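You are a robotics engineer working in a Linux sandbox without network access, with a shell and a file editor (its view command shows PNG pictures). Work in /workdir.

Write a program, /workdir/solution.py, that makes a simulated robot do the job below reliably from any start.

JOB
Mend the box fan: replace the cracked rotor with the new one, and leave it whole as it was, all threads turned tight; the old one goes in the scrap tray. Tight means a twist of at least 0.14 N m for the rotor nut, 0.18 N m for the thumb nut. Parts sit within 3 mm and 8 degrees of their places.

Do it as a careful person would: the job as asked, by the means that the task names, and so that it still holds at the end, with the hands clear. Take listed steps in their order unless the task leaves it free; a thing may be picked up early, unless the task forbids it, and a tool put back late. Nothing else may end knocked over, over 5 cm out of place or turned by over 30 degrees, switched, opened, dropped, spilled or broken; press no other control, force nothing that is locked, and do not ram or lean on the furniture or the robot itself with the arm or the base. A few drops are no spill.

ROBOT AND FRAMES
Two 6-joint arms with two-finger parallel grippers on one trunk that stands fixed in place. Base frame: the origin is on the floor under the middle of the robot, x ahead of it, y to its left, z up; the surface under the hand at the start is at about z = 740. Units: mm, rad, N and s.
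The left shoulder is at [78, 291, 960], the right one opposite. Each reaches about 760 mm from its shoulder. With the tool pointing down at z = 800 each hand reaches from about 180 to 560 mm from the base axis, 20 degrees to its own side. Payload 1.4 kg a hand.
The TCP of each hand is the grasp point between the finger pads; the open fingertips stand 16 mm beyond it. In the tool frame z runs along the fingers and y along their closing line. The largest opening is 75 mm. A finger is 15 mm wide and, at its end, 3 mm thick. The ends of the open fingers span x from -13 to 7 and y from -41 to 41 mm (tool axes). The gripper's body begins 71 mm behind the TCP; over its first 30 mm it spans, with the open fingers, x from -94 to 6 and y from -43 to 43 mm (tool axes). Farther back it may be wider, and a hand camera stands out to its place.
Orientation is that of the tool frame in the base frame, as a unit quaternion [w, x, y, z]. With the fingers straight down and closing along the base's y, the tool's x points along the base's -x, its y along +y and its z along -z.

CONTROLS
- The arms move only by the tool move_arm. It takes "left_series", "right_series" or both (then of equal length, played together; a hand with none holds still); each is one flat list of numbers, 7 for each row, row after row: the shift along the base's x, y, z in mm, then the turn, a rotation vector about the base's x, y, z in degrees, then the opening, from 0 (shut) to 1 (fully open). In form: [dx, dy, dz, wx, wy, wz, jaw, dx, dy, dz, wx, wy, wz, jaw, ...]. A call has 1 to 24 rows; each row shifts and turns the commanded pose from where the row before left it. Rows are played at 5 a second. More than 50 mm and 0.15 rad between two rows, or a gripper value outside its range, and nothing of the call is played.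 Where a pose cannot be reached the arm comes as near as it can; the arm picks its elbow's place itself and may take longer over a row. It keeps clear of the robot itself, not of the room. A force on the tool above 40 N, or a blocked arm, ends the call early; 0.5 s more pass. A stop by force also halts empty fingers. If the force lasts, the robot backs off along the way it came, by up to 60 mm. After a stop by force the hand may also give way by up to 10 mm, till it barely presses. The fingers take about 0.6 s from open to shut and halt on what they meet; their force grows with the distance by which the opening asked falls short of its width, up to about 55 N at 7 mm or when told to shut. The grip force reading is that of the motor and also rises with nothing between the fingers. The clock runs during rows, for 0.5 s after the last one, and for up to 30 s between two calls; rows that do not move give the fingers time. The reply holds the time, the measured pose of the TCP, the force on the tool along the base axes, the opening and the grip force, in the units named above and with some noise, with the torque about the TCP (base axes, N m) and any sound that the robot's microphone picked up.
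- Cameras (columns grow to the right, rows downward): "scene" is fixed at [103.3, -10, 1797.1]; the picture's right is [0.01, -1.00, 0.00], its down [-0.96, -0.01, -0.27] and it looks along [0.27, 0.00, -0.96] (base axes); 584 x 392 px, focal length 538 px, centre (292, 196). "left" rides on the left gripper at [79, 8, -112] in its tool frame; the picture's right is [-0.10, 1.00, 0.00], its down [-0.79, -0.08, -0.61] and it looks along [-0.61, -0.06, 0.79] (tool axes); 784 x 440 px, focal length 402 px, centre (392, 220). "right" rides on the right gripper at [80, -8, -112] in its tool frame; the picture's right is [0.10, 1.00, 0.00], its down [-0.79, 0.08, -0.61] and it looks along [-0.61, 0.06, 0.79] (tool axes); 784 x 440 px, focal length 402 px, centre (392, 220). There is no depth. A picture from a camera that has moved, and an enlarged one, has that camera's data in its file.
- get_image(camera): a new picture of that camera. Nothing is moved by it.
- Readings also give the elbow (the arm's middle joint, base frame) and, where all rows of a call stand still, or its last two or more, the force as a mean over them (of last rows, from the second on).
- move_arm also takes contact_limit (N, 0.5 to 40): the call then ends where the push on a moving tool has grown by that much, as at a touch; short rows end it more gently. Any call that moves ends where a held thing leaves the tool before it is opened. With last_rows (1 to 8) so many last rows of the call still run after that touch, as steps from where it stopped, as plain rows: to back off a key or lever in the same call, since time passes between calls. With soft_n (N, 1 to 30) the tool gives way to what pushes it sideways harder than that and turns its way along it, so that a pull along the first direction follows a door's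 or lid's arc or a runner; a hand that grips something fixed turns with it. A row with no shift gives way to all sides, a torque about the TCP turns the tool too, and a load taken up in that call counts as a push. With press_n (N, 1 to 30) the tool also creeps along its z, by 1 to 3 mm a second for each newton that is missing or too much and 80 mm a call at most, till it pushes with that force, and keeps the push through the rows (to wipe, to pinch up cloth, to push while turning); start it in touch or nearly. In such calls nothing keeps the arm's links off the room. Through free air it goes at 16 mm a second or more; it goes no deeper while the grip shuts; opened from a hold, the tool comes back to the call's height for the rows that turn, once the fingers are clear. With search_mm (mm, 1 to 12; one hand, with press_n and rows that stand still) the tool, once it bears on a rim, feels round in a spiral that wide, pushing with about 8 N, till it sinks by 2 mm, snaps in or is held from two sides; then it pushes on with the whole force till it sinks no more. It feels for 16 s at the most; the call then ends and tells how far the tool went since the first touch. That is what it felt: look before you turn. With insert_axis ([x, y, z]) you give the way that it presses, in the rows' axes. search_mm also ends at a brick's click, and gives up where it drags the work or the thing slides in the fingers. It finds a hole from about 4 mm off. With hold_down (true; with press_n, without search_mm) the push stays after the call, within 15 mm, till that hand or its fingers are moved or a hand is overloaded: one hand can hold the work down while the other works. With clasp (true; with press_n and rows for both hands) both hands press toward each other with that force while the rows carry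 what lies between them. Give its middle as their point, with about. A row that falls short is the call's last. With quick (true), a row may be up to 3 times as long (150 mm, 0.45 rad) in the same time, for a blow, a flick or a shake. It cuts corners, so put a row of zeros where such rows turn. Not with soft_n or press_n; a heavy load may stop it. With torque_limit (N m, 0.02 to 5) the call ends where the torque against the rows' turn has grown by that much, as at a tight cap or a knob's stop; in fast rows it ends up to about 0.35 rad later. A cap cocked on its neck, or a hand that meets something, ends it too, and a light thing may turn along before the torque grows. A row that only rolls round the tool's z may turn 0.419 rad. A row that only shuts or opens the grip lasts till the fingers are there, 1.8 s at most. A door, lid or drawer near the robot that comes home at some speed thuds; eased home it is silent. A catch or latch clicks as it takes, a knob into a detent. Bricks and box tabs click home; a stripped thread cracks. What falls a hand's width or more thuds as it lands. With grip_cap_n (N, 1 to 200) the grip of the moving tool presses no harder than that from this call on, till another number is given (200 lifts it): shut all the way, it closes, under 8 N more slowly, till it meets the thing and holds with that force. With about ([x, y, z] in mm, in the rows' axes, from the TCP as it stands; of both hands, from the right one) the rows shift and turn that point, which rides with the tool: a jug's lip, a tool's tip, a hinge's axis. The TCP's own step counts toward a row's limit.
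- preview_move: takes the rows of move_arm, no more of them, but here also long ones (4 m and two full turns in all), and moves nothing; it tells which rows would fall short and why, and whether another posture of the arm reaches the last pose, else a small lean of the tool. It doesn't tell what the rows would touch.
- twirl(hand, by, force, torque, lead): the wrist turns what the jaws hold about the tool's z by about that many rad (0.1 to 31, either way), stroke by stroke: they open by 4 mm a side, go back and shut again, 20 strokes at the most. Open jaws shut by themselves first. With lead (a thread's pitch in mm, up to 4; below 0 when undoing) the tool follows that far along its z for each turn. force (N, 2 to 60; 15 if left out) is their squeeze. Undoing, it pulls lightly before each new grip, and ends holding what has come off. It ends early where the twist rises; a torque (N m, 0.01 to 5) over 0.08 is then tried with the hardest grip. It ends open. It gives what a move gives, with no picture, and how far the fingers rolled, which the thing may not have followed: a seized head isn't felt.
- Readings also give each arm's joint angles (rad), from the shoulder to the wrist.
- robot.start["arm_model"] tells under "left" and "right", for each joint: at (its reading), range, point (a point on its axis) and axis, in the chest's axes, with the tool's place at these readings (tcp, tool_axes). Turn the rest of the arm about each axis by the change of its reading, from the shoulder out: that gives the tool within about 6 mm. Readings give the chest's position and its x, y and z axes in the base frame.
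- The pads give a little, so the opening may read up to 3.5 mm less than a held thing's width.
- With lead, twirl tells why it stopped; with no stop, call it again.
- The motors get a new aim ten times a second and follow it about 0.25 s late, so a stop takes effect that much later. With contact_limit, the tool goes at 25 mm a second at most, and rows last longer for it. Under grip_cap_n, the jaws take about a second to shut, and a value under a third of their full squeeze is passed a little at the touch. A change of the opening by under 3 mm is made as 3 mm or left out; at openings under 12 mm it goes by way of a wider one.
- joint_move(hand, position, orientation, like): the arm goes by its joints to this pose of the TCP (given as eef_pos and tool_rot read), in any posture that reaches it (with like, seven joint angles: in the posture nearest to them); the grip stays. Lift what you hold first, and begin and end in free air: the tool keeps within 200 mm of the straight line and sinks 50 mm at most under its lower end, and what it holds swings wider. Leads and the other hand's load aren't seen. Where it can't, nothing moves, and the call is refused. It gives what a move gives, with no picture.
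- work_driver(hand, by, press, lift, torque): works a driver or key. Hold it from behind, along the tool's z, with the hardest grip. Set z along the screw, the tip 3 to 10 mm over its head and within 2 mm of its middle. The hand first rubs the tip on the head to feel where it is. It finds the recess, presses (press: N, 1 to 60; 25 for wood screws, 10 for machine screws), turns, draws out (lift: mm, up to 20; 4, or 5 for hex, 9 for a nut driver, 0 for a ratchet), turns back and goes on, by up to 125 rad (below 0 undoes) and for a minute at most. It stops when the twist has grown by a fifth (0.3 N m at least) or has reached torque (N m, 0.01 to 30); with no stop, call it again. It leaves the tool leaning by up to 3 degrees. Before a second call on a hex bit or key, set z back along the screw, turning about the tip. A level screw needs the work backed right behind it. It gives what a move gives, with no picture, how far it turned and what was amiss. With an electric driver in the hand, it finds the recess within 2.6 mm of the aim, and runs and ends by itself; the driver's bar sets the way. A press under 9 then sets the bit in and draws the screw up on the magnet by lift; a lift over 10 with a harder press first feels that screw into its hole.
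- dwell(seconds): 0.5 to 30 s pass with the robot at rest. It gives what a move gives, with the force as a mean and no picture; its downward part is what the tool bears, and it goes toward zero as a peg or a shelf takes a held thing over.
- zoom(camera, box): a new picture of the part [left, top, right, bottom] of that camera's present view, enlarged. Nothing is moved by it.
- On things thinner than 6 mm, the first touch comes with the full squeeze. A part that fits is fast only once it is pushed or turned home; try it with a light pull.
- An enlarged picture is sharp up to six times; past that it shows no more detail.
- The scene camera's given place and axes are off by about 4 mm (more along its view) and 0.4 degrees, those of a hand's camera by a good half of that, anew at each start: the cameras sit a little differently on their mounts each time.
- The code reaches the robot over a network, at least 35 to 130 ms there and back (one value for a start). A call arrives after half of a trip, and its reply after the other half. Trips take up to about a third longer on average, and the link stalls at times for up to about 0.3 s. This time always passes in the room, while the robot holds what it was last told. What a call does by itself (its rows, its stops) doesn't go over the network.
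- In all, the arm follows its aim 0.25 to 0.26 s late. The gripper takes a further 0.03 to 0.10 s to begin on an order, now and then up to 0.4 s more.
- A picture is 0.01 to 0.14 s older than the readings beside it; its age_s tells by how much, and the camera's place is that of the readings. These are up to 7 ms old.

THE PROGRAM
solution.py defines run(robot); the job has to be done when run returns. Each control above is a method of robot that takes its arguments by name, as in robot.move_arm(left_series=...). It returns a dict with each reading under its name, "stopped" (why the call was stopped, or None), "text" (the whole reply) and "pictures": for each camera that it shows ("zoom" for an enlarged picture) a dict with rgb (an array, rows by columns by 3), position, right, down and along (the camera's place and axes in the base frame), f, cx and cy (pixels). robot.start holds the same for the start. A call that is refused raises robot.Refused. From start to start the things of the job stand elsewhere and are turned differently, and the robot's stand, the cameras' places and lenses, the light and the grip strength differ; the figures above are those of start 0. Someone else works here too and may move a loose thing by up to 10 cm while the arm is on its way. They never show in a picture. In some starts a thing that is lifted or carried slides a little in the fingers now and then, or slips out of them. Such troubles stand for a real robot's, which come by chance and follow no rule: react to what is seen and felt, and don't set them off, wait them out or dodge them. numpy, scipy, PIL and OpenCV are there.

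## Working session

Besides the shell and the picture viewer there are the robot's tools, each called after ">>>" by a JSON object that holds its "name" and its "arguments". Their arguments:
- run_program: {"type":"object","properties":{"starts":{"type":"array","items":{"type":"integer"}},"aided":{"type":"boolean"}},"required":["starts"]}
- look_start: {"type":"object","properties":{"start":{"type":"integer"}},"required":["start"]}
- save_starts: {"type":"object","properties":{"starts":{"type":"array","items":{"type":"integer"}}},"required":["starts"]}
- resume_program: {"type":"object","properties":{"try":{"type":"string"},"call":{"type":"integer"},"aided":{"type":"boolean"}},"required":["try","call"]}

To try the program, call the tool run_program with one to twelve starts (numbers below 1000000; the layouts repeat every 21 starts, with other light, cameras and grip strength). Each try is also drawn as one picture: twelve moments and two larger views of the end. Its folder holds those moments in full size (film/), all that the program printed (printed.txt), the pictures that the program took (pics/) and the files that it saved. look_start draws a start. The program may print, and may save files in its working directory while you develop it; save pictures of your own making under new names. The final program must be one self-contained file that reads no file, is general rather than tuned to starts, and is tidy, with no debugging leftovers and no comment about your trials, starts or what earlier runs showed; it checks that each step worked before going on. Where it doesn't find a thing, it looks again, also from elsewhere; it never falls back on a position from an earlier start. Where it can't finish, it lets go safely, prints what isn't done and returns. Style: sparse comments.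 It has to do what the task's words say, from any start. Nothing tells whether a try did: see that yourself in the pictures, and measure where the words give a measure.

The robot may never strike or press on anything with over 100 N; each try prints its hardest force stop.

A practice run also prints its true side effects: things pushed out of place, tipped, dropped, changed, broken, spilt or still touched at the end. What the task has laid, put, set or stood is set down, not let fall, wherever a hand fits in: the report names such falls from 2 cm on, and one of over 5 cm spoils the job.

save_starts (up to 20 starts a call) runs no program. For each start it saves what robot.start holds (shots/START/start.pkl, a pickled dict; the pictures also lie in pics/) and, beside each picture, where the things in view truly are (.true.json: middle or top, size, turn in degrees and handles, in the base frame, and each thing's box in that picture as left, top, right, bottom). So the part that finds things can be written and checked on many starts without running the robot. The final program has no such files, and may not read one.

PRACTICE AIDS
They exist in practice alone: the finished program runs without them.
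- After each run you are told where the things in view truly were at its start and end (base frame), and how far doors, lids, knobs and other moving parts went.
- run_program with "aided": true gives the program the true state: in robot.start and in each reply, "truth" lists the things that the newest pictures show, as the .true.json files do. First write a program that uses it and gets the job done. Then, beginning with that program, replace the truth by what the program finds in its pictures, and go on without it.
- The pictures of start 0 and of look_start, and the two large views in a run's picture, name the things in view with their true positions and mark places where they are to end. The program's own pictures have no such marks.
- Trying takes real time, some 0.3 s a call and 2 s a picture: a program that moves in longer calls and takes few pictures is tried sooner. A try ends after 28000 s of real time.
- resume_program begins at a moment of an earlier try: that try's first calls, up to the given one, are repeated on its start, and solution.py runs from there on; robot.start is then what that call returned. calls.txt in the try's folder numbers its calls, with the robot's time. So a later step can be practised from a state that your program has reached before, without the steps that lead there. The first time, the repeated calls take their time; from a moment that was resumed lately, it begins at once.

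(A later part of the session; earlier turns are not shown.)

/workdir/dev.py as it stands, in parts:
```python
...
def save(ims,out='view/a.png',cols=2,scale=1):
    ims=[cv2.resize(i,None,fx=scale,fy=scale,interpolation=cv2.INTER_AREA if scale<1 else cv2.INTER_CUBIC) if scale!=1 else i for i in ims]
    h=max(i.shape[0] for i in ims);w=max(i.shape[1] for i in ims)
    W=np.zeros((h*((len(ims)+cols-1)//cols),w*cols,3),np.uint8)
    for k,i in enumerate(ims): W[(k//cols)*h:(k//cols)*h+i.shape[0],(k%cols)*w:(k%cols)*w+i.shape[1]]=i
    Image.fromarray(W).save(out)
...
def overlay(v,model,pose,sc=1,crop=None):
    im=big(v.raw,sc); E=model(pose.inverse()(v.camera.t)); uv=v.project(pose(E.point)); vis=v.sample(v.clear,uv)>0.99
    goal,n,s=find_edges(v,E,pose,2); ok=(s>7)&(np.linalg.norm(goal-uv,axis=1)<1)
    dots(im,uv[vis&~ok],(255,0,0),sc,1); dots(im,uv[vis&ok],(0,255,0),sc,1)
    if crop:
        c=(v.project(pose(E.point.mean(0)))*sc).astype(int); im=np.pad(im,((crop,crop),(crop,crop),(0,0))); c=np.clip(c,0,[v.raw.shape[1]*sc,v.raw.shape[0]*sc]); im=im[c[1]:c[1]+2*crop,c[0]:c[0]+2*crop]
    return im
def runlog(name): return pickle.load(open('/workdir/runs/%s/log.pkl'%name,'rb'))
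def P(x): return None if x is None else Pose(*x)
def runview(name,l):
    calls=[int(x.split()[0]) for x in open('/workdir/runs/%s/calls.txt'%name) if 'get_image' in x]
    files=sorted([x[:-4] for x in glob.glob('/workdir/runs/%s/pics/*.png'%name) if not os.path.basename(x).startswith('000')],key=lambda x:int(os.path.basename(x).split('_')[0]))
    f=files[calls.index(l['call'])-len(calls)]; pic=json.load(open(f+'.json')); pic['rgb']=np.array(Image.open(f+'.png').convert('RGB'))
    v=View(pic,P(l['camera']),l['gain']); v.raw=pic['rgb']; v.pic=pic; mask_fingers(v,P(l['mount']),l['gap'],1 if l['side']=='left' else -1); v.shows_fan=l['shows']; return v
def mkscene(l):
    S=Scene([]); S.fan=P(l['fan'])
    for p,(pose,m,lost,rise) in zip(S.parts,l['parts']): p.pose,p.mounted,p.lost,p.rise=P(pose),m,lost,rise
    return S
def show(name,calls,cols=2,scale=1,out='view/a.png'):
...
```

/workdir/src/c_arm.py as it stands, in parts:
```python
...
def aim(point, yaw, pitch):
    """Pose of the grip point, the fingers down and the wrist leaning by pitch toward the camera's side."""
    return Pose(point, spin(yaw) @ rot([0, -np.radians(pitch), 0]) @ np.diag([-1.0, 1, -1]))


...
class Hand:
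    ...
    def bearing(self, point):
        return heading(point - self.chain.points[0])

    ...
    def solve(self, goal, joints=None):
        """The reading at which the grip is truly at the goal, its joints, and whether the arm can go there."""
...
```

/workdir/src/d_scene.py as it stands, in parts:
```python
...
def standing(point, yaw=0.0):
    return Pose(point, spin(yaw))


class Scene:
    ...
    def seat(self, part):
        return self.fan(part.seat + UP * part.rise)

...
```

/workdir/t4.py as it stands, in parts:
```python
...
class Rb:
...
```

```bash
cd /workdir; python - <<'EOF'
from t4 import *
for n,cs in (('023_start4',(26,29,32)),('023_start1',(147,153)),('023_start11',(26,))):
    for l in runlog(n):
        if l['call'] in cs: print(n,l['call'],l['joints'],'pitch %.0f'%np.degrees(np.arcsin(-P(l['pose']).R[2,0])),P(l['pose']).t-P(l['reading']).t)
r=Rb(4); h=Hand(r,'left'); print(h.chain.limits.T)
for d in (440,480,510,530,546):
    for pitch in (15,20,25,30,35):
        p=np.array([60+d*0.85,300-d*0.527,839.]); b=h.bearing(p); row=[]
        for dy in (0,30,45,60,75,90,105):
            _,q,ok=h.solve(aim(p,b+dy,pitch)); row.append('%.2f/%.2f%s'%(q[2],q[3],' ' if ok else '*'))
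        print(d,pitch,*row)
EOF
```

```text
023_start4 26 [ 0.51  0.98  0.81  1.08  1.21 -1.06] pitch 24 [ -4.53   4.54 -11.4 ]
023_start4 29 [0.64 1.19 0.34 1.42 2.02 1.41] pitch 25 [ -2.47   4.17 -12.59]
023_start4 32 [ 0.51  1.15  0.56  1.29  1.16 -1.4 ] pitch 25 [-3.36  4.45 -6.13]
023_start1 147 [0.52 1.11 0.53 1.4  1.83 1.31] pitch 15 [-11.43  -2.23  -3.15]
023_start1 153 [0.52 1.12 0.52 1.42 1.83 1.31] pitch 15 [-13.53   0.16  -4.98]
023_start11 26 [ 0.46  1.07  0.61  1.37  1.32 -1.31] pitch 15 [ 0.04  4.72 -2.95]
[[-2.58 -1.54  0.03 -1.54  0.03 -2.06]
 [ 3.02  2.06  3.05  1.54  3.11  2.06]]
440 15 1.50/0.74  1.48/0.79  1.45/0.84  1.42/0.91  1.38/0.99  1.33/1.08  1.29/1.17 
440 20 1.63/0.60  1.60/0.66  1.55/0.74  1.49/0.84  1.41/0.97  1.32/1.10  1.24/1.23 
440 25 1.76/0.45  1.71/0.54  1.64/0.64  1.55/0.78  1.44/0.94  1.31/1.12  1.18/1.29 
440 30 1.88/0.30  1.81/0.41  1.73/0.54  1.61/0.72  1.46/0.92  1.29/1.15  1.11/1.36*
440 35 2.00/0.15  1.91/0.28  1.81/0.44  1.66/0.65  1.48/0.91  1.27/1.18  1.03/1.44*
480 15 1.22/0.86  1.19/0.91  1.16/0.97  1.12/1.04  1.06/1.13  1.00/1.23  0.94/1.33 
480 20 1.39/0.70  1.34/0.76  1.28/0.85  1.21/0.96  1.11/1.10  0.99/1.24  0.86/1.40 
480 25 1.53/0.54  1.47/0.63  1.40/0.74  1.29/0.89  1.15/1.06  0.97/1.27  0.76/1.48*
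480 30 1.67/0.38  1.59/0.49  1.50/0.63  1.36/0.81  1.18/1.04  0.95/1.29  0.63/1.58*
480 35 1.80/0.22  1.71/0.35  1.59/0.51  1.43/0.74  1.21/1.02  0.92/1.33  0.42/1.74*
510 15 0.94/0.98  0.91/1.04  0.86/1.10  0.80/1.19  0.71/1.29  0.59/1.42  0.42/1.58*
510 20 1.16/0.79  1.10/0.87  1.03/0.96  0.93/1.08  0.78/1.24  0.57/1.44  0.06/1.78*
510 25 1.34/0.62  1.27/0.71  1.17/0.83  1.04/0.99  0.84/1.20  0.54/1.47* -0.10/1.89*
510 30 1.49/0.45  1.41/0.56  1.29/0.71  1.13/0.91  0.89/1.17  0.47/1.52* -0.09/1.92*
510 35 1.63/0.28  1.53/0.42  1.40/0.59  1.21/0.83  0.93/1.14  0.35/1.60* -0.07/1.95*
530 15 0.68/1.11  0.62/1.17  0.53/1.26  0.34/1.41* 0.03/1.62* 0.18/1.62* 0.27/1.63*
530 20 0.97/0.88  0.90/0.96  0.81/1.06  0.65/1.21  0.24/1.51* 0.27/1.58* 0.31/1.64*
530 25 1.18/0.68  1.10/0.78  0.99/0.91  0.82/1.09  0.49/1.37  0.36/1.55* 0.34/1.66*
530 30 1.36/0.50  1.26/0.62  1.14/0.78  0.94/0.99  0.60/1.31  0.43/1.52* 0.39/1.67*
530 35 1.51/0.33  1.40/0.47  1.26/0.65  1.04/0.90  0.67/1.26  0.50/1.50* 0.43/1.69*
546 15 0.34/1.27* 0.47/1.24* 0.41/1.31* 0.41/1.36* 0.49/1.38* 0.55/1.41* -0.14/1.79*
546 20 0.78/0.97  0.69/1.06  0.53/1.20  0.17/1.45* -0.09/1.66* -0.05/1.73* -0.03/1.80*
546 25 1.04/0.75  0.94/0.86  0.81/1.00  0.54/1.23  0.12/1.55* 0.09/1.67* 0.06/1.79*
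546 30 1.24/0.56  1.13/0.68  0.99/0.84  0.74/1.09  0.32/1.43* 0.21/1.61* 0.14/1.78*
546 35 1.41/0.38  1.29/0.52  1.13/0.70  0.87/0.98  0.15/1.51* 0.30/1.59* 0.21/1.76*
```

```bash
cd /workdir; python - <<'EOF'
from dev import *
a=show('023_start0',[542]); b=show('023_start8',[194]); c=show('023_start1',[147])
L={l['call']:l for l in runlog('023_start0')}; l=L[233]; v=runview('023_start0',l); S=mkscene(l); n=S.rotor_nut; n.rise=6
d=overlay(v,n.edges,standing(S.seat(n)),4,220)
L8=[l['call'] for l in runlog('023_start8') if 396<l['call']<410]
e=show('023_start8',L8[:2])
save(a+b+c+[d]+e)
EOF
```

```text
(no output)
```

View /workdir/view/a.png

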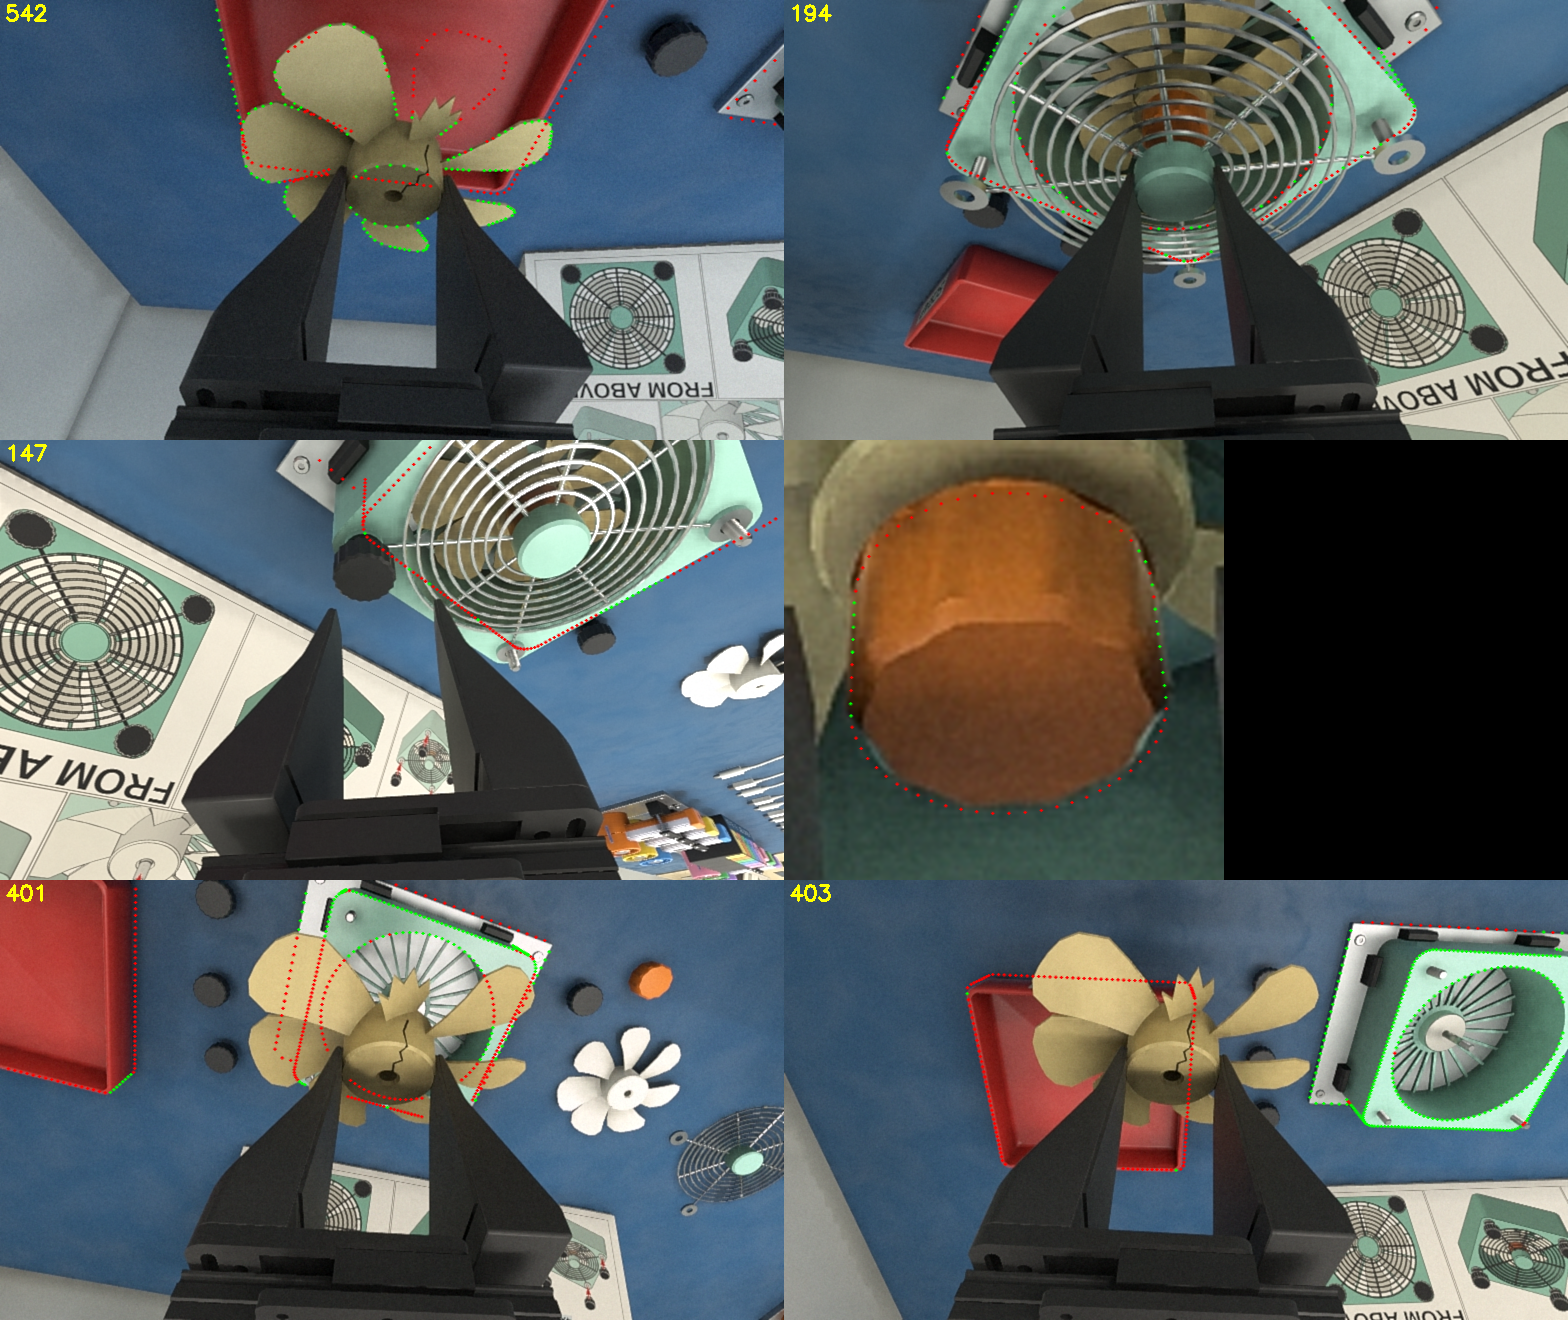

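```bash
cd /workdir; ls; cat build.sh; cat src/a_core.py src/b_models.py
```

```text
ba.py
blade.py
build.sh
dev.py
dims.py
fanfit.py
fing.pkl
fing.py
hooks.py
kin.py
mont.py
old
pics
reach.py
runs
shots
solution.py
src
start0
t1.py
t2.py
t3.py
t4.py
t5.py
view
#!/bin/bash
# build.sh clean | build.sh dev ["extra python"]
cd /workdir
cat src/a_core.py src/b_models.py src/c_arm.py src/d_scene.py src/e_job.py > solution.py
if [ "$1" != clean ]; then cat hooks.py >> solution.py; echo "$2" >> solution.py; fi
python -c "import solution" && wc -l solution.py
"""Swap the cracked rotor of a box fan, guided by the two hand cameras.

Lengths are in mm; yaw and pitch of a tool are in degrees.
"""
import copy
import functools
import itertools

import cv2
import numpy as np
from scipy.spatial.transform import Rotation

UP = np.array([0.0, 0.0, 1.0])
TABLE = 740.0
TABLE_COLOUR = np.array([67.0, 100.0, 132.0])
CELL = 2.5
GRID = np.stack(np.meshgrid(np.arange(120, 760, CELL), np.arange(-700, 700, CELL), [0], indexing="ij"), -1)[:, :, 0]


class Trouble(Exception):
    """A step did not work out."""


# ---------------------------------------------------------------- geometry

def rot(vector):
    return Rotation.from_rotvec(vector).as_matrix()


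def rotvec(matrix):
    return Rotation.from_matrix(matrix).as_rotvec()


def spin(degrees):
    return rot(UP * np.radians(degrees))


def unit(vector):
    return vector / (np.linalg.norm(vector, axis=-1, keepdims=True) + 1e-12)


def heading(vector):
    return np.degrees(np.arctan2(vector[1], vector[0]))


def wrap(angle, period=360):
    return (angle + period / 2) % period - period / 2


def apart(a, b):
    """Distance as seen from above."""
    return np.linalg.norm((np.asarray(a) - b)[..., :2], axis=-1)


def at_height(point, z):
    return np.array([point[0], point[1], z])


def ring(radius, z, count, start=0.0, end=360.0):
    a = np.radians(start + (np.arange(count) + 0.5) / count * (end - start))
    return np.stack([radius * np.cos(a), radius * np.sin(a), np.full(count, float(z))], 1)


class Pose:
    def __init__(self, t=(0, 0, 0), R=np.eye(3)):
        self.t, self.R = np.array(t, float), R

    def __call__(self, points):
        return np.asarray(points, float) @ self.R.T + self.t

    def __matmul__(self, other):
        return Pose(self(other.t), self.R @ other.R)

    def __add__(self, shift):
        return Pose(self.t + shift, self.R)

    def inverse(self):
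        return Pose(-self.R.T @ self.t, self.R.T)

    def nudged(self, step, pivot):
        """Shifted by step[:3] and turned by step[3:] about the pivot."""
        turn = rot(step[3:6])
        return Pose(turn @ (self.t - pivot) + pivot + step[:3], turn @ self.R)

    def step_to(self, other, pivot):
        change = other @ self.inverse()
        return np.concatenate([change(pivot) - pivot, rotvec(change.R)])

    @property
    def yaw(self):
        return heading(self.R[:, 0])

    @property
    def tilt(self):
        return np.degrees(np.arccos(np.clip(self.R[2, 2], -1, 1)))


def spread(shift, turn, axes=np.eye(3)):
    """Covariance of a pose from its likely errors (mm, degrees) along the given axes."""
    both = np.kron(np.eye(2), axes)
    return both @ np.diag(np.concatenate([shift, np.radians(turn)]) ** 2) @ both.T


# ---------------------------------------------------------------- pictures

def above(value, level, width):
    return 1 / (1 + np.exp(np.clip((level - value) / width, -30, 30)))


def tones(rgb):
    """Brightness, and the log ratios of green to red and of green to blue."""
    log = np.log(np.maximum(rgb, 0) + 3.0)
    return rgb.mean(-1), log[..., 1] - log[..., 0], log[..., 1] - log[..., 2]


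def colour(bright=(None, None), to_red=(None, None), to_blue=(None, None)):
    def test(rgb):
        score = 1.0
        for value, (low, high), width in zip(tones(rgb), (bright, to_red, to_blue), (7, 0.028, 0.025)):
            if low is not None:
                score = score * above(value, low, width)
            if high is not None:
                score = score * above(-value, -high, width)
        return score * np.ones(rgb.shape[:-1])
    return test


@functools.lru_cache(None)
def other(test):
    return lambda rgb: 1 - test(rgb)


def between(inner, outer=None):
    """Test for an edge from one colour to another, or to anything else."""
    outer = outer or other(inner)
    return lambda inside, outside: inner(inside) * outer(outside)


ANY = colour()
BLUE = colour(to_red=(0.17, None), to_blue=(None, -0.15))
GREEN = colour((45, None), (0.14, None), (-0.04, None))
DARK = colour((None, 85), (-0.12, 0.2), (-0.17, None))
PALE = colour((80, None), (-0.12, 0.22), (-0.17, 0.17))
BROWN = colour((35, None), (-0.3, 0.08), (0.22, None))
ORANGE = colour((25, None), (-1.0, -0.33), (0.25, None))
RED = colour((25, None), (None, -0.5), (None, 0.22))


def dark_rim(inside, outside):
    bright = inside.mean(-1)
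    return np.maximum(DARK(inside), above(-bright, -26, 3)) * np.maximum(
        BLUE(outside) * above(bright, 26, 3), above(outside.mean(-1) - 1.2 * bright, 4, 2))


class View:
    """A picture, colour-balanced on the table top, with the pose of its camera."""

    def __init__(self, picture, camera, gain=None):
        rgb = picture["rgb"].astype(np.float32)
        small = cv2.blur(rgb, (5, 5))[::4, ::4]
        bright, to_red, to_blue = tones(small)
        table = small[(to_blue < -0.14) & (to_red > 0.12) & (bright > 40)]
        if len(table) > 300:
            gain = TABLE_COLOUR / np.median(table, 0)
        self.gain = np.ones(3) if gain is None else gain
        self.rgb = rgb * self.gain.astype(np.float32)
        self.camera, self.focal = camera, picture["f"]
        self.centre = np.array([picture["cx"], picture["cy"]]) - 0.5
        self.clear = np.zeros(rgb.shape[:2], np.float32)
        self.clear[4:-4, 4:-4] = 1

    def project(self, points):
        local = (np.asarray(points, float) - self.camera.t) @ self.camera.R
        return local[..., :2] / np.maximum(local[..., 2:], 1) * self.focal + self.centre

    def ray(self, pixels):
        flat = (np.asarray(pixels, float) - self.centre) / self.focal
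        return unit(np.concatenate([flat, np.ones_like(flat[..., :1])], -1)) @ self.camera.R.T

    def on_plane(self, pixels, z):
        ray = self.ray(pixels)
        return self.camera.t + ray * (z - self.camera.t[2]) / np.minimum(ray[..., 2:], -0.02)

    def sample(self, image, pixels):
        grid = pixels.reshape(len(pixels), -1, 2).astype(np.float32)
        values = cv2.remap(image, grid[..., 0], grid[..., 1], cv2.INTER_LINEAR)
        return values.reshape(pixels.shape[:-1] + image.shape[2:])

    def outline(self, points):
        return cv2.convexHull(np.clip(self.project(points), -5000, 5000).astype(np.int32))

    def without(self, solids):
        view = copy.copy(self)
        view.clear = self.clear.copy()
        for solid in solids:
            if ((solid - self.camera.t) @ self.camera.R[:, 2]).max() > 20:
                cv2.fillConvexPoly(view.clear, self.outline(solid), 0)
        return view

    def chart(self, test, z):
        """How well each place of the table's grid, raised to z, matches a colour, and whether it is in view."""
        pixels = self.project(GRID + UP * z)
        seen = (self.sample(self.clear, pixels) > 0.99) & (apart(GRID, self.camera.t) < 2.5 * (self.camera.t[2] - z))
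        return (test(self.sample(cv2.blur(self.rgb, (3, 3)), pixels)) * seen).astype(np.float32), seen

    def spots(self, test, z, inner, outer, count=5, least=0.35):
        """Places where a disc of one colour stands out from the band around it, best first."""
        match, seen = self.chart(test, z)
        reach = int(outer[1] / CELL) + 1
        radius = CELL * np.hypot(*np.mgrid[-reach:reach + 1, -reach:reach + 1])
        score = 0
        for sign, kernel in ((1, radius <= inner), (-1, (radius >= outer[0]) & (radius <= outer[1]))):
            kernel = (kernel / kernel.sum()).astype(np.float32)
            share = cv2.filter2D(seen.astype(np.float32), -1, kernel)
            score = score + sign * cv2.filter2D(match, -1, kernel) / np.maximum(share, 0.7 if sign > 0 else 0.3)
        places = []
        while len(places) < count and score.max() > least:
            places.append(GRID[np.unravel_index(score.argmax(), score.shape)] + UP * z)
            score[apart(GRID, places[-1]) < outer[0]] = 0
        return places


# ---------------------------------------------------------------- fitting models to pictures

class Edges:
    """Points on a model's edges: place, tangent, outward side, and a test of the colours across."""

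    def __init__(self):
        self.rows = np.zeros((0, 11))
        self.tests = []

    point = property(lambda self: self.rows[:, 0:3])
    along = property(lambda self: self.rows[:, 3:6])
    out = property(lambda self: self.rows[:, 6:9])
    kind = property(lambda self: self.rows[:, 9])
    loose = property(lambda self: self.rows[:, 10:])

    def add(self, points, along, out, test, loose=False):
        if test not in self.tests:
            self.tests.append(test)
        rows = np.zeros((len(points), 11))
        rows[:, 0:3], rows[:, 3:6], rows[:, 6:9] = points, along, out
        rows[:, 9:] = self.tests.index(test), loose
        self.rows = np.vstack([self.rows, rows])

    def line(self, a, b, out, test, count, margin=0.04, loose=False):
        share = np.linspace(margin, 1 - margin, count)[:, None]
        self.add(a + share * (b - a), unit(b - a), out, test, loose)

    def circle(self, centre, radius, test, count, start=0.0, end=360.0, side=1):
        out = ring(1, 0, count, start, end)
        self.add(centre + radius * out, np.cross(UP, out), side * out, test)

    def silhouette(self, solid, eye, test, spacing=1.5):
        corners = solid[cv2.convexHull(flatten(solid, solid, eye), returnPoints=False)[:, 0]]
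        closed = np.vstack([corners, corners[:1]])
        steps = np.diff(closed, axis=0)
        length = np.concatenate([[0], np.cumsum(np.linalg.norm(steps, axis=1))])
        marks = np.arange(spacing / 2, length[-1], spacing)
        points = np.stack([np.interp(marks, length, axis) for axis in closed.T], 1)
        self.add(points, unit(steps[np.searchsorted(length, marks) - 1]), unit(points - solid.mean(0)), test)

    def keep(self, chosen):
        self.rows = self.rows[chosen]
        return self


def flatten(points, solid, eye):
    """Points as seen from the eye, in mm on a plane through the solid."""
    towards = solid.mean(0) - eye
    across = unit(np.cross(towards, [0.3, 0.9, 0.1]))
    rays = points - eye
    rays = rays * (towards @ towards / np.maximum(rays @ towards, 1))[:, None]
    return (rays @ np.stack([across, np.cross(unit(towards), across)], 1)).astype(np.float32)


def covered(points, solid, eye, margin=0.0):
    """Which points lie within a convex solid's outline, seen from the eye."""
    hull = cv2.convexHull(flatten(solid, solid, eye))
    depths = [cv2.pointPolygonTest(hull, (float(u), float(v)), True) for u, v in flatten(points, solid, eye)]
    return np.array(depths) > -margin


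def find_edges(view, edges, pose, reach):
    """For each model point, the best edge pixel within reach, its normal and its strength."""
    pixels = view.project(pose(edges.point))
    tangent = unit(view.project(pose(edges.point + 0.1 * edges.along)) - pixels)
    normal = tangent[:, ::-1] * [1, -1]
    normal *= np.sign(((view.project(pose(edges.point + 0.1 * edges.out)) - pixels) * normal).sum(1))[:, None]
    offsets = np.arange(-reach - 4, reach + 5)
    probes = pixels[:, None] + offsets[None, :, None] * normal[:, None]
    profile = sum(view.sample(view.rgb, probes + k * tangent[:, None]) for k in (-1.5, -0.5, 0.5, 1.5)) / 4

    def at(shift):
        return profile[:, 4 + shift:len(offsets) - 4 + shift]

    inside, outside = (at(-2) + at(-3)) / 2, (at(2) + at(3)) / 2
    slope = [((at(k + 1) - at(k - 1)) * unit(outside - inside)).sum(-1) for k in (-1, 0, 1)]
    score = np.minimum(slope[1], np.linalg.norm(outside - inside, axis=-1))
    score = np.minimum(score, 60 + 0.1 * score) * ((slope[1] >= slope[0]) & (slope[1] > slope[2]))
    score *= np.sqrt(130 / np.clip((inside + outside).mean(-1), 40, 130))
    for kind, test in enumerate(edges.tests):
        chosen = edges.kind == kind
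        score[chosen] *= test(inside[chosen], outside[chosen])
    score *= view.sample(view.clear, probes[:, 4:-4]) > 0.99
    best = np.argmax(score * np.exp(-0.5 * (offsets[4:-4] / (0.8 * reach + 0.5)) ** 2), 1)
    rows = np.arange(len(pixels))
    before, peak, after = (s[rows, best] for s in slope)
    fraction = np.clip(0.5 * (before - after) / np.minimum(before - 2 * peak + after, -1e-6), -0.6, 0.6)
    return pixels + (offsets[4 + best] + fraction)[:, None] * normal, normal, score[rows, best]


class Fit:
    """The pose of an edge model that best agrees with a view and with what was expected."""

    LOOSE = np.array([0.8, 0.8, 0.01])

    def __init__(self, view, model, expected, cov, pivot, start=None, reaches=(8, 5, 3, 2, 2)):
        weight = np.diag(np.concatenate([np.zeros(6), self.LOOSE ** -2]))
        weight[:6, :6] = np.linalg.inv(cov)
        state = np.concatenate([expected.step_to(start or expected, pivot), np.zeros(3)])
        probes = np.diag([1e-2] * 3 + [1e-4] * 3 + [1e-2, 1e-2, 1e-4])
        for reach in reaches:
            pose = expected.nudged(state, pivot)
            edges = model(pose.inverse()(view.camera.t))
            edges.keep(view.sample(view.clear, view.project(pose(edges.point))) > 0.99)
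            self.visible = len(edges.rows)
            if self.visible < 8:
                self.pose, self.cov, self.good, self.share = pose, cov, 0, 0.0
                return
            goal, normal, strength = find_edges(view, edges, pose, reach + 2 * int(edges.loose.any()))

            def misses(s):
                shift = np.append(s[6:8], 0) + s[8] * np.cross(UP, edges.point)
                pixels = view.project(expected.nudged(s, pivot)(edges.point + edges.loose * shift))
                return ((pixels - goal) * normal).sum(1)

            for rounds in range(4):
                miss = misses(state)
                slopes = np.stack([(misses(state + p) - miss) / p.sum() for p in probes], 1)
                trust = (strength > 7) / (1 + (miss / max(0.6, reach / (2 + rounds))) ** 2) ** 2
                trust /= (1.5 * max(1, reach / 2)) ** 2
                information = slopes.T @ (slopes * trust[:, None]) + weight
                state = state - np.linalg.solve(information, slopes.T @ (trust * miss) + weight @ state)
        self.pose = expected.nudged(state, pivot)
        self.cov = np.linalg.inv(information)[:6, :6]
        self.good = int(((strength > 7) & (np.abs(misses(state)) < 1)).sum())
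        self.share = self.good / self.visible


def align(view, patches, poses, span, step=4):
    """Of the poses, each swung about the camera by up to span pixels, the one whose colours match best."""
    half = int(span / step)
    size = 2 * half + 1
    small = cv2.resize(view.rgb, None, fx=2 / step, fy=2 / step, interpolation=cv2.INTER_AREA)
    maps, best_score, best = {}, -np.inf, None
    for pose in poses:
        scores = np.zeros((size, size))
        for points, test in patches(pose.inverse()(view.camera.t)):
            if test not in maps:
                match = cv2.resize(test(small) - 0.45, None, fx=0.5, fy=0.5, interpolation=cv2.INTER_AREA)
                maps[test] = np.pad(match * cv2.resize(view.clear, match.shape[::-1]), size)
            image = maps[test]
            for u, v in np.round((view.project(pose(points)) + 0.5) / step - 0.5).astype(int) + size - half:
                if 0 <= u <= image.shape[1] - size and 0 <= v <= image.shape[0] - size:
                    scores += image[v:v + size, u:u + size]
        if scores.max() > best_score:
            best_score, best = scores.max(), (pose, np.unravel_index(scores.argmax(), scores.shape))
    pose, (row, column) = best
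    middle = view.project(pose.t)
    swing = np.cross(view.ray(middle), view.ray(middle + (np.array([column, row]) - half) * step))
    return pose.nudged(np.concatenate([np.zeros(3), swing]), view.camera.t)


# ---------------------------------------------------------------- the fingers, as the hand camera sees them

CAMERA_MOUNT = Pose([79.27, 7.79, -110.96], Rotation.from_matrix(
    [[-0.0973, -0.7871, -0.6092], [0.9953, -0.077, -0.0596], [0, -0.6121, 0.7908]]).as_matrix())
FINGER_CORNERS = np.array([
    [5.75, -2.55, 16.14], [5.88, -7.33, -11.34], [6.29, -25.74, -56.36], [4.26, -0.3, 17.07],
    [-7.8, 0.57, 13.35], [-55.31, -2.45, -40.03], [5.45, 2.75, 16.74], [6.13, 7.38, -11.88],
    [5.71, 23.47, -49.1], [3.53, 25.14, -62.87], [3.45, 0.46, 18.37], [-9.55, -0.33, 11.5],
    [-45.08, 1.85, -28.63], [7.83, -31.02, -64.37], [7.67, -11.47, -64.25]])
FINGER_LINES = [
    (0, 1, (0, -1, 0), 12), (1, 2, (0, -1, 0), 25), (3, 4, (0, 1, 0), 5), (4, 5, (0, 1, 0), 25),
    (6, 7, (0, 1, 0), 12), (7, 8, (0, 1, 0), 20), (8, 9, (0, 1, 0), 10), (10, 11, (0, -1, 0), 5),
    (11, 12, (0, -1, 0), 25), (13, 14, (0, 0, 1), 12), (0, 3, (1, 0, 1), 2), (6, 10, (1, 0, 1), 2)]


def finger_corners(gap, mirror):
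    corners = FINGER_CORNERS.copy()
    corners[:6, 1] -= gap / 2
    corners[6:, 1] += gap / 2
    return corners * [1, mirror, 1]


def finger_edges(gap, mirror):
    edges, corners, rim = Edges(), finger_corners(gap, mirror), between(DARK)
    for a, b, out, count in FINGER_LINES:
        edges.line(corners[a], corners[b], np.multiply(out, [1, mirror, 1]), rim, count, 0.15 if count > 2 else 0.35)
    return edges


def mask_fingers(view, mount, gap, mirror):
    tool = view.camera @ mount.inverse()
    pixels = view.project(tool(finger_corners(gap, mirror)))
    for chain in ([2, 1, 0, 3, 4, 5], [9, 8, 7, 6, 10, 11, 12]):
        side = pixels[chain]
        shape = np.vstack([side, [side[-1, 0], 9000], [side[0, 0], 9000]]).astype(np.int32)
        cv2.fillPoly(view.clear, [shape], 0)
        cv2.polylines(view.clear, [shape], True, 0, 7)
    cv2.fillConvexPoly(view.clear, view.outline(tool(block((6, 6), (-200, 200), (-100, -62)))), 0)


# ---------------------------------------------------------------- the fan (origin on the table, under the shaft)

def block(xs, ys, zs):
    return np.array(list(itertools.product(xs, ys, zs)), float)


def lathe(*rings):
    return np.vstack([ring(radius, z, 36) for radius, z in rings])


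PLATE = np.array([80.1, 94.8, 7.0])
CASE_HALF, CASE_CORNER, CASE_TOP, CASE_HOLE = 70.0, 11.4, 60.4, 61.7
CORNERS = np.array([[1, 1, 0], [-1, 1, 0], [-1, -1, 0], [1, -1, 0]], float)
STUDS = 57 * CORNERS
SIDES = np.array([[1, 0, 0], [0, 1, 0], [-1, 0, 0], [0, -1, 0]], float)
CASE_SOLID = np.vstack([lathe((CASE_CORNER, 8), (CASE_CORNER, CASE_TOP)) + c * (CASE_HALF - CASE_CORNER)
                        for c in CORNERS])
FAN_SOLID = np.vstack([block((-84, 84), (-99, 99), (0, 28)), block((-72, 72), (-72, 72), (84,))])


def fan_edges(eye, hole):
    edges, straight = Edges(), CASE_HALF - CASE_CORNER
    on_green, off_green, off_plate = between(GREEN, GREEN), between(GREEN), between(PALE)
    for out in SIDES:
        along = np.cross(UP, out)
        middle, half = out * PLATE + UP * PLATE, along * PLATE
        edges.line(middle - half, middle + half, out, off_plate, 24, loose=True)
    edges.keep(~covered(edges.point, CASE_SOLID, eye, 2))
    for out in SIDES:
        middle, half = out * CASE_HALF + UP * CASE_TOP, np.cross(UP, out) * straight
        edges.line(middle - half, middle + half, out, on_green if eye @ out > CASE_HALF + 8 else off_green, 40, 0.01)
    for k, corner in enumerate(CORNERS):
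        centre = corner * straight + UP * CASE_TOP
        edges.circle(centre, CASE_CORNER, between(GREEN, ANY), 8, 90 * k, 90 * k + 90)
        slant = np.degrees(np.arccos(CASE_CORNER / max(apart(eye, centre), CASE_CORNER)))
        for angle in heading(eye - centre) + np.array([-slant, slant]):
            out = spin(angle)[:, 0]
            if (out * corner)[:2].min() > 0:
                edges.line(centre + CASE_CORNER * out - 40 * UP, centre + CASE_CORNER * out, out, off_green, 12)
    if hole:
        edges.circle(UP * CASE_TOP, CASE_HOLE, between(GREEN, ANY), 90, side=-1)
    return edges


def fan_patches(eye):
    """Points that should look green, pale and blue."""
    grid = block(np.arange(-66, 67, 6), np.arange(-66, 67, 6), (CASE_TOP,))
    green = [grid[(apart(grid, 0) > 66) & (np.min([apart(grid, stud) for stud in STUDS], 0) > 16)]]
    pale, blue = [], []
    run = np.linspace(-1, 1, 15)[:, None]
    for out in SIDES:
        along = np.cross(UP, out) * run
        if eye @ out > CASE_HALF + 5:
            green += [out * CASE_HALF + 55 * along + UP * z for z in (35, 52)]
        pale.append((out + along) * (PLATE - 4) + UP * PLATE)
        blue += [(out + along) * (PLATE + margin) for margin in (6, 14)]
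        if eye @ out < CASE_HALF:
            blue.append((out + 0.7 * along) * (CASE_HALF + 6) + UP * CASE_TOP)
    pale, blue = np.vstack(pale), np.vstack(blue)
    blue = blue[~covered(blue, CASE_SOLID, eye, 2) & ~covered(blue, block(*np.outer(PLATE, [-1, 1])), eye, 2)]
    return [(np.vstack(green), GREEN), (pale[~covered(pale, CASE_SOLID, eye, 2)], PALE), (blue, BLUE)]


# ---------------------------------------------------------------- loose parts (origin in the middle of the underside)

class Part:
    """A thing on the table or in the fan. The parts of the fan are gripped from above, across a round head.

    width: what the fingers read on the head; grip: its height; squeeze: how much less is asked of the fingers;
    mark: height, radius and surrounding band of the patch of colour by which it is found;
    period: the turn that makes it look the same; stem: how far it slides down its stud or shaft.
    """

    period, travel, squeeze, margin, enough = 0, 0.0, 4.5, 15.0, 0.55

    def __init__(self, name, tint, seat=(0, 0, 0), mounted=True):
        self.name, self.tint = name, tint
        self.rim = dark_rim if tint is DARK else between(tint)
        self.seat, self.mounted = np.array(seat, float), mounted
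        self.pose, self.lost, self.rise = None, not mounted, 0.0

    def edges(self, eye):
        edges = Edges()
        for solid in self.solids:
            first = len(edges.rows)
            edges.silhouette(solid, eye, self.rim, max(1.5, self.radius / 25))
            seen = np.ones(len(edges.rows), bool)
            for cover in self.solids:
                if cover is not solid:
                    seen[first:] &= ~covered(edges.point[first:], cover, eye, 0.3)
            edges.keep(seen)
        return edges

    def patches(self, eye):
        rim = self.edges(eye)
        sideways = unit(np.cross(rim.along, rim.point - eye)) * self.radius / 7
        sideways *= np.sign((sideways * rim.out).sum(1))[:, None]
        return [(rim.point - sideways, self.tint), (rim.point + sideways, other(self.tint))]


class Nut(Part):
    """Right-hand thread of 1 mm pitch; it rests on the thread's start at `travel` over its seat."""

    travel, stem, radius, margin = 6.0, 6.0, 14.0, 28.0


class ThumbNut(Nut):
    width, height, grip, twist = 24.1, 20.0, 14.0, 0.18
    mark = (14, 10, (27, 34))
    solids = [lathe((12.7, 9.7), (12.7, 18.9), (11.9, 19.7)), lathe((8.1, 0), (8.1, 9))]


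class RotorNut(Nut):
    width, height, grip, twist = 26.1, 15.0, 9.8, 0.14
    mark = (8, 11, (25, 32))
    solids = [lathe((12.7, 0), (13.6, 0.8), (13.6, 14), (12.6, 15))]


class Rotor(Part):
    width, height, grip, radius, stem, period = 34.3, 22.0, 21.3, 57.0, 34.0, 360 / 7
    mark, enough = (7, 46, (64, 76)), 0.45
    hub = lathe((18, 0), (18, 21), (17, 22))
    blade = np.array([spin(angle) @ [radius, 0, z] for radius, angle, z in [
        (18, 6.0, 10.3), (33, 13.0, 10.8), (47.9, 16.5, 10.8), (54.7, 12.9, 9.6), (57, 7.7, 8.1),
        (57, -8.3, 4.3), (55, -14.4, 2.7), (48.1, -22.1, 1.3), (33, -26.0, 1.4), (18, -31.5, 1.5)]])
    blades = np.einsum("kij,nj->kni", [spin(k * 360 / 7) for k in range(7)], blade)
    solids = [hub, *blades]

    def edges(self, eye):
        edges = Edges()
        for blade in self.blades:
            for a, b in zip(blade, blade[1:]):
                edges.line(a, b, unit((a + b) / 2 - blade.mean(0)), self.rim, int(apart(a, b) / 3.5) + 1, 0.2)
        edges.keep(~covered(edges.point, self.hub, eye, 1))
        edges.circle(UP * 22, 17, between(ANY, ANY), 24)
        return edges

    def patches(self, eye):
        inner = np.vstack([blade.mean(0) + 0.7 * (blade - blade.mean(0)) for blade in self.blades])
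        gaps = np.vstack([ring(62, 6, 42), ring(50, 6, 7, -3, 357), ring(55, 6, 7, -1, 359)])
        return [(np.vstack([inner, ring(12, 22, 12)]), self.tint),
                (gaps[~covered(gaps, self.hub, eye, 1)], other(self.tint))]


class Guard(Part):
    width, height, grip, radius, stem, period, squeeze = 28.2, 14.0, 13.0, 90.0, 15.0, 90.0, 6.0
    mark = (9, 11, (26, 34))
    knob = lathe((15, 0), (15, 12.3), (14, 13.3))
    eyelet = lathe((8.5, 0), (8.5, 3))
    solids = [knob, *(eyelet + STUDS[:, None])]

    def edges(self, eye):
        edges, metal = Edges(), between(other(BLUE), ANY)
        wires = np.vstack([ring(radius, 2.75, 36) for radius in (62.9, 50.9, 38.9)])
        along = unit(np.cross(UP, wires))
        for side in (-1, 1):
            out = side * unit(np.cross(along, wires - eye))
            edges.add(wires + 0.62 * out, along, out, metal)
        for stud in STUDS:
            edges.circle(stud + 3 * UP, 8.5, metal, 28)
            edges.circle(stud + 3 * UP, 3.5, metal, 12, side=-1)
        edges.keep(~covered(edges.point, self.knob, eye, 1))
        edges.silhouette(self.knob, eye, self.rim)
        return edges

    def patches(self, eye):
        return [(np.vstack([ring(12, 13, 16), ring(6, 13, 6), ring(15, 5, 8, heading(eye) - 60, heading(eye) + 60)]), GREEN),
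                (np.vstack([ring(6.2, 3, 12) + stud for stud in STUDS]), other(BLUE)),
                (np.vstack([ring(13, 1.5, 12) + stud for stud in STUDS]), BLUE)]


class Tray(Part):
    height, half, radius, floor, period = 35.0, 85.0, 115.0, 4.0, 90.0
    mark = (20, 75, (125, 140))
    solids = [np.vstack([lathe((6, 0), (7, 35)) + 78 * corner for corner in CORNERS])]
```

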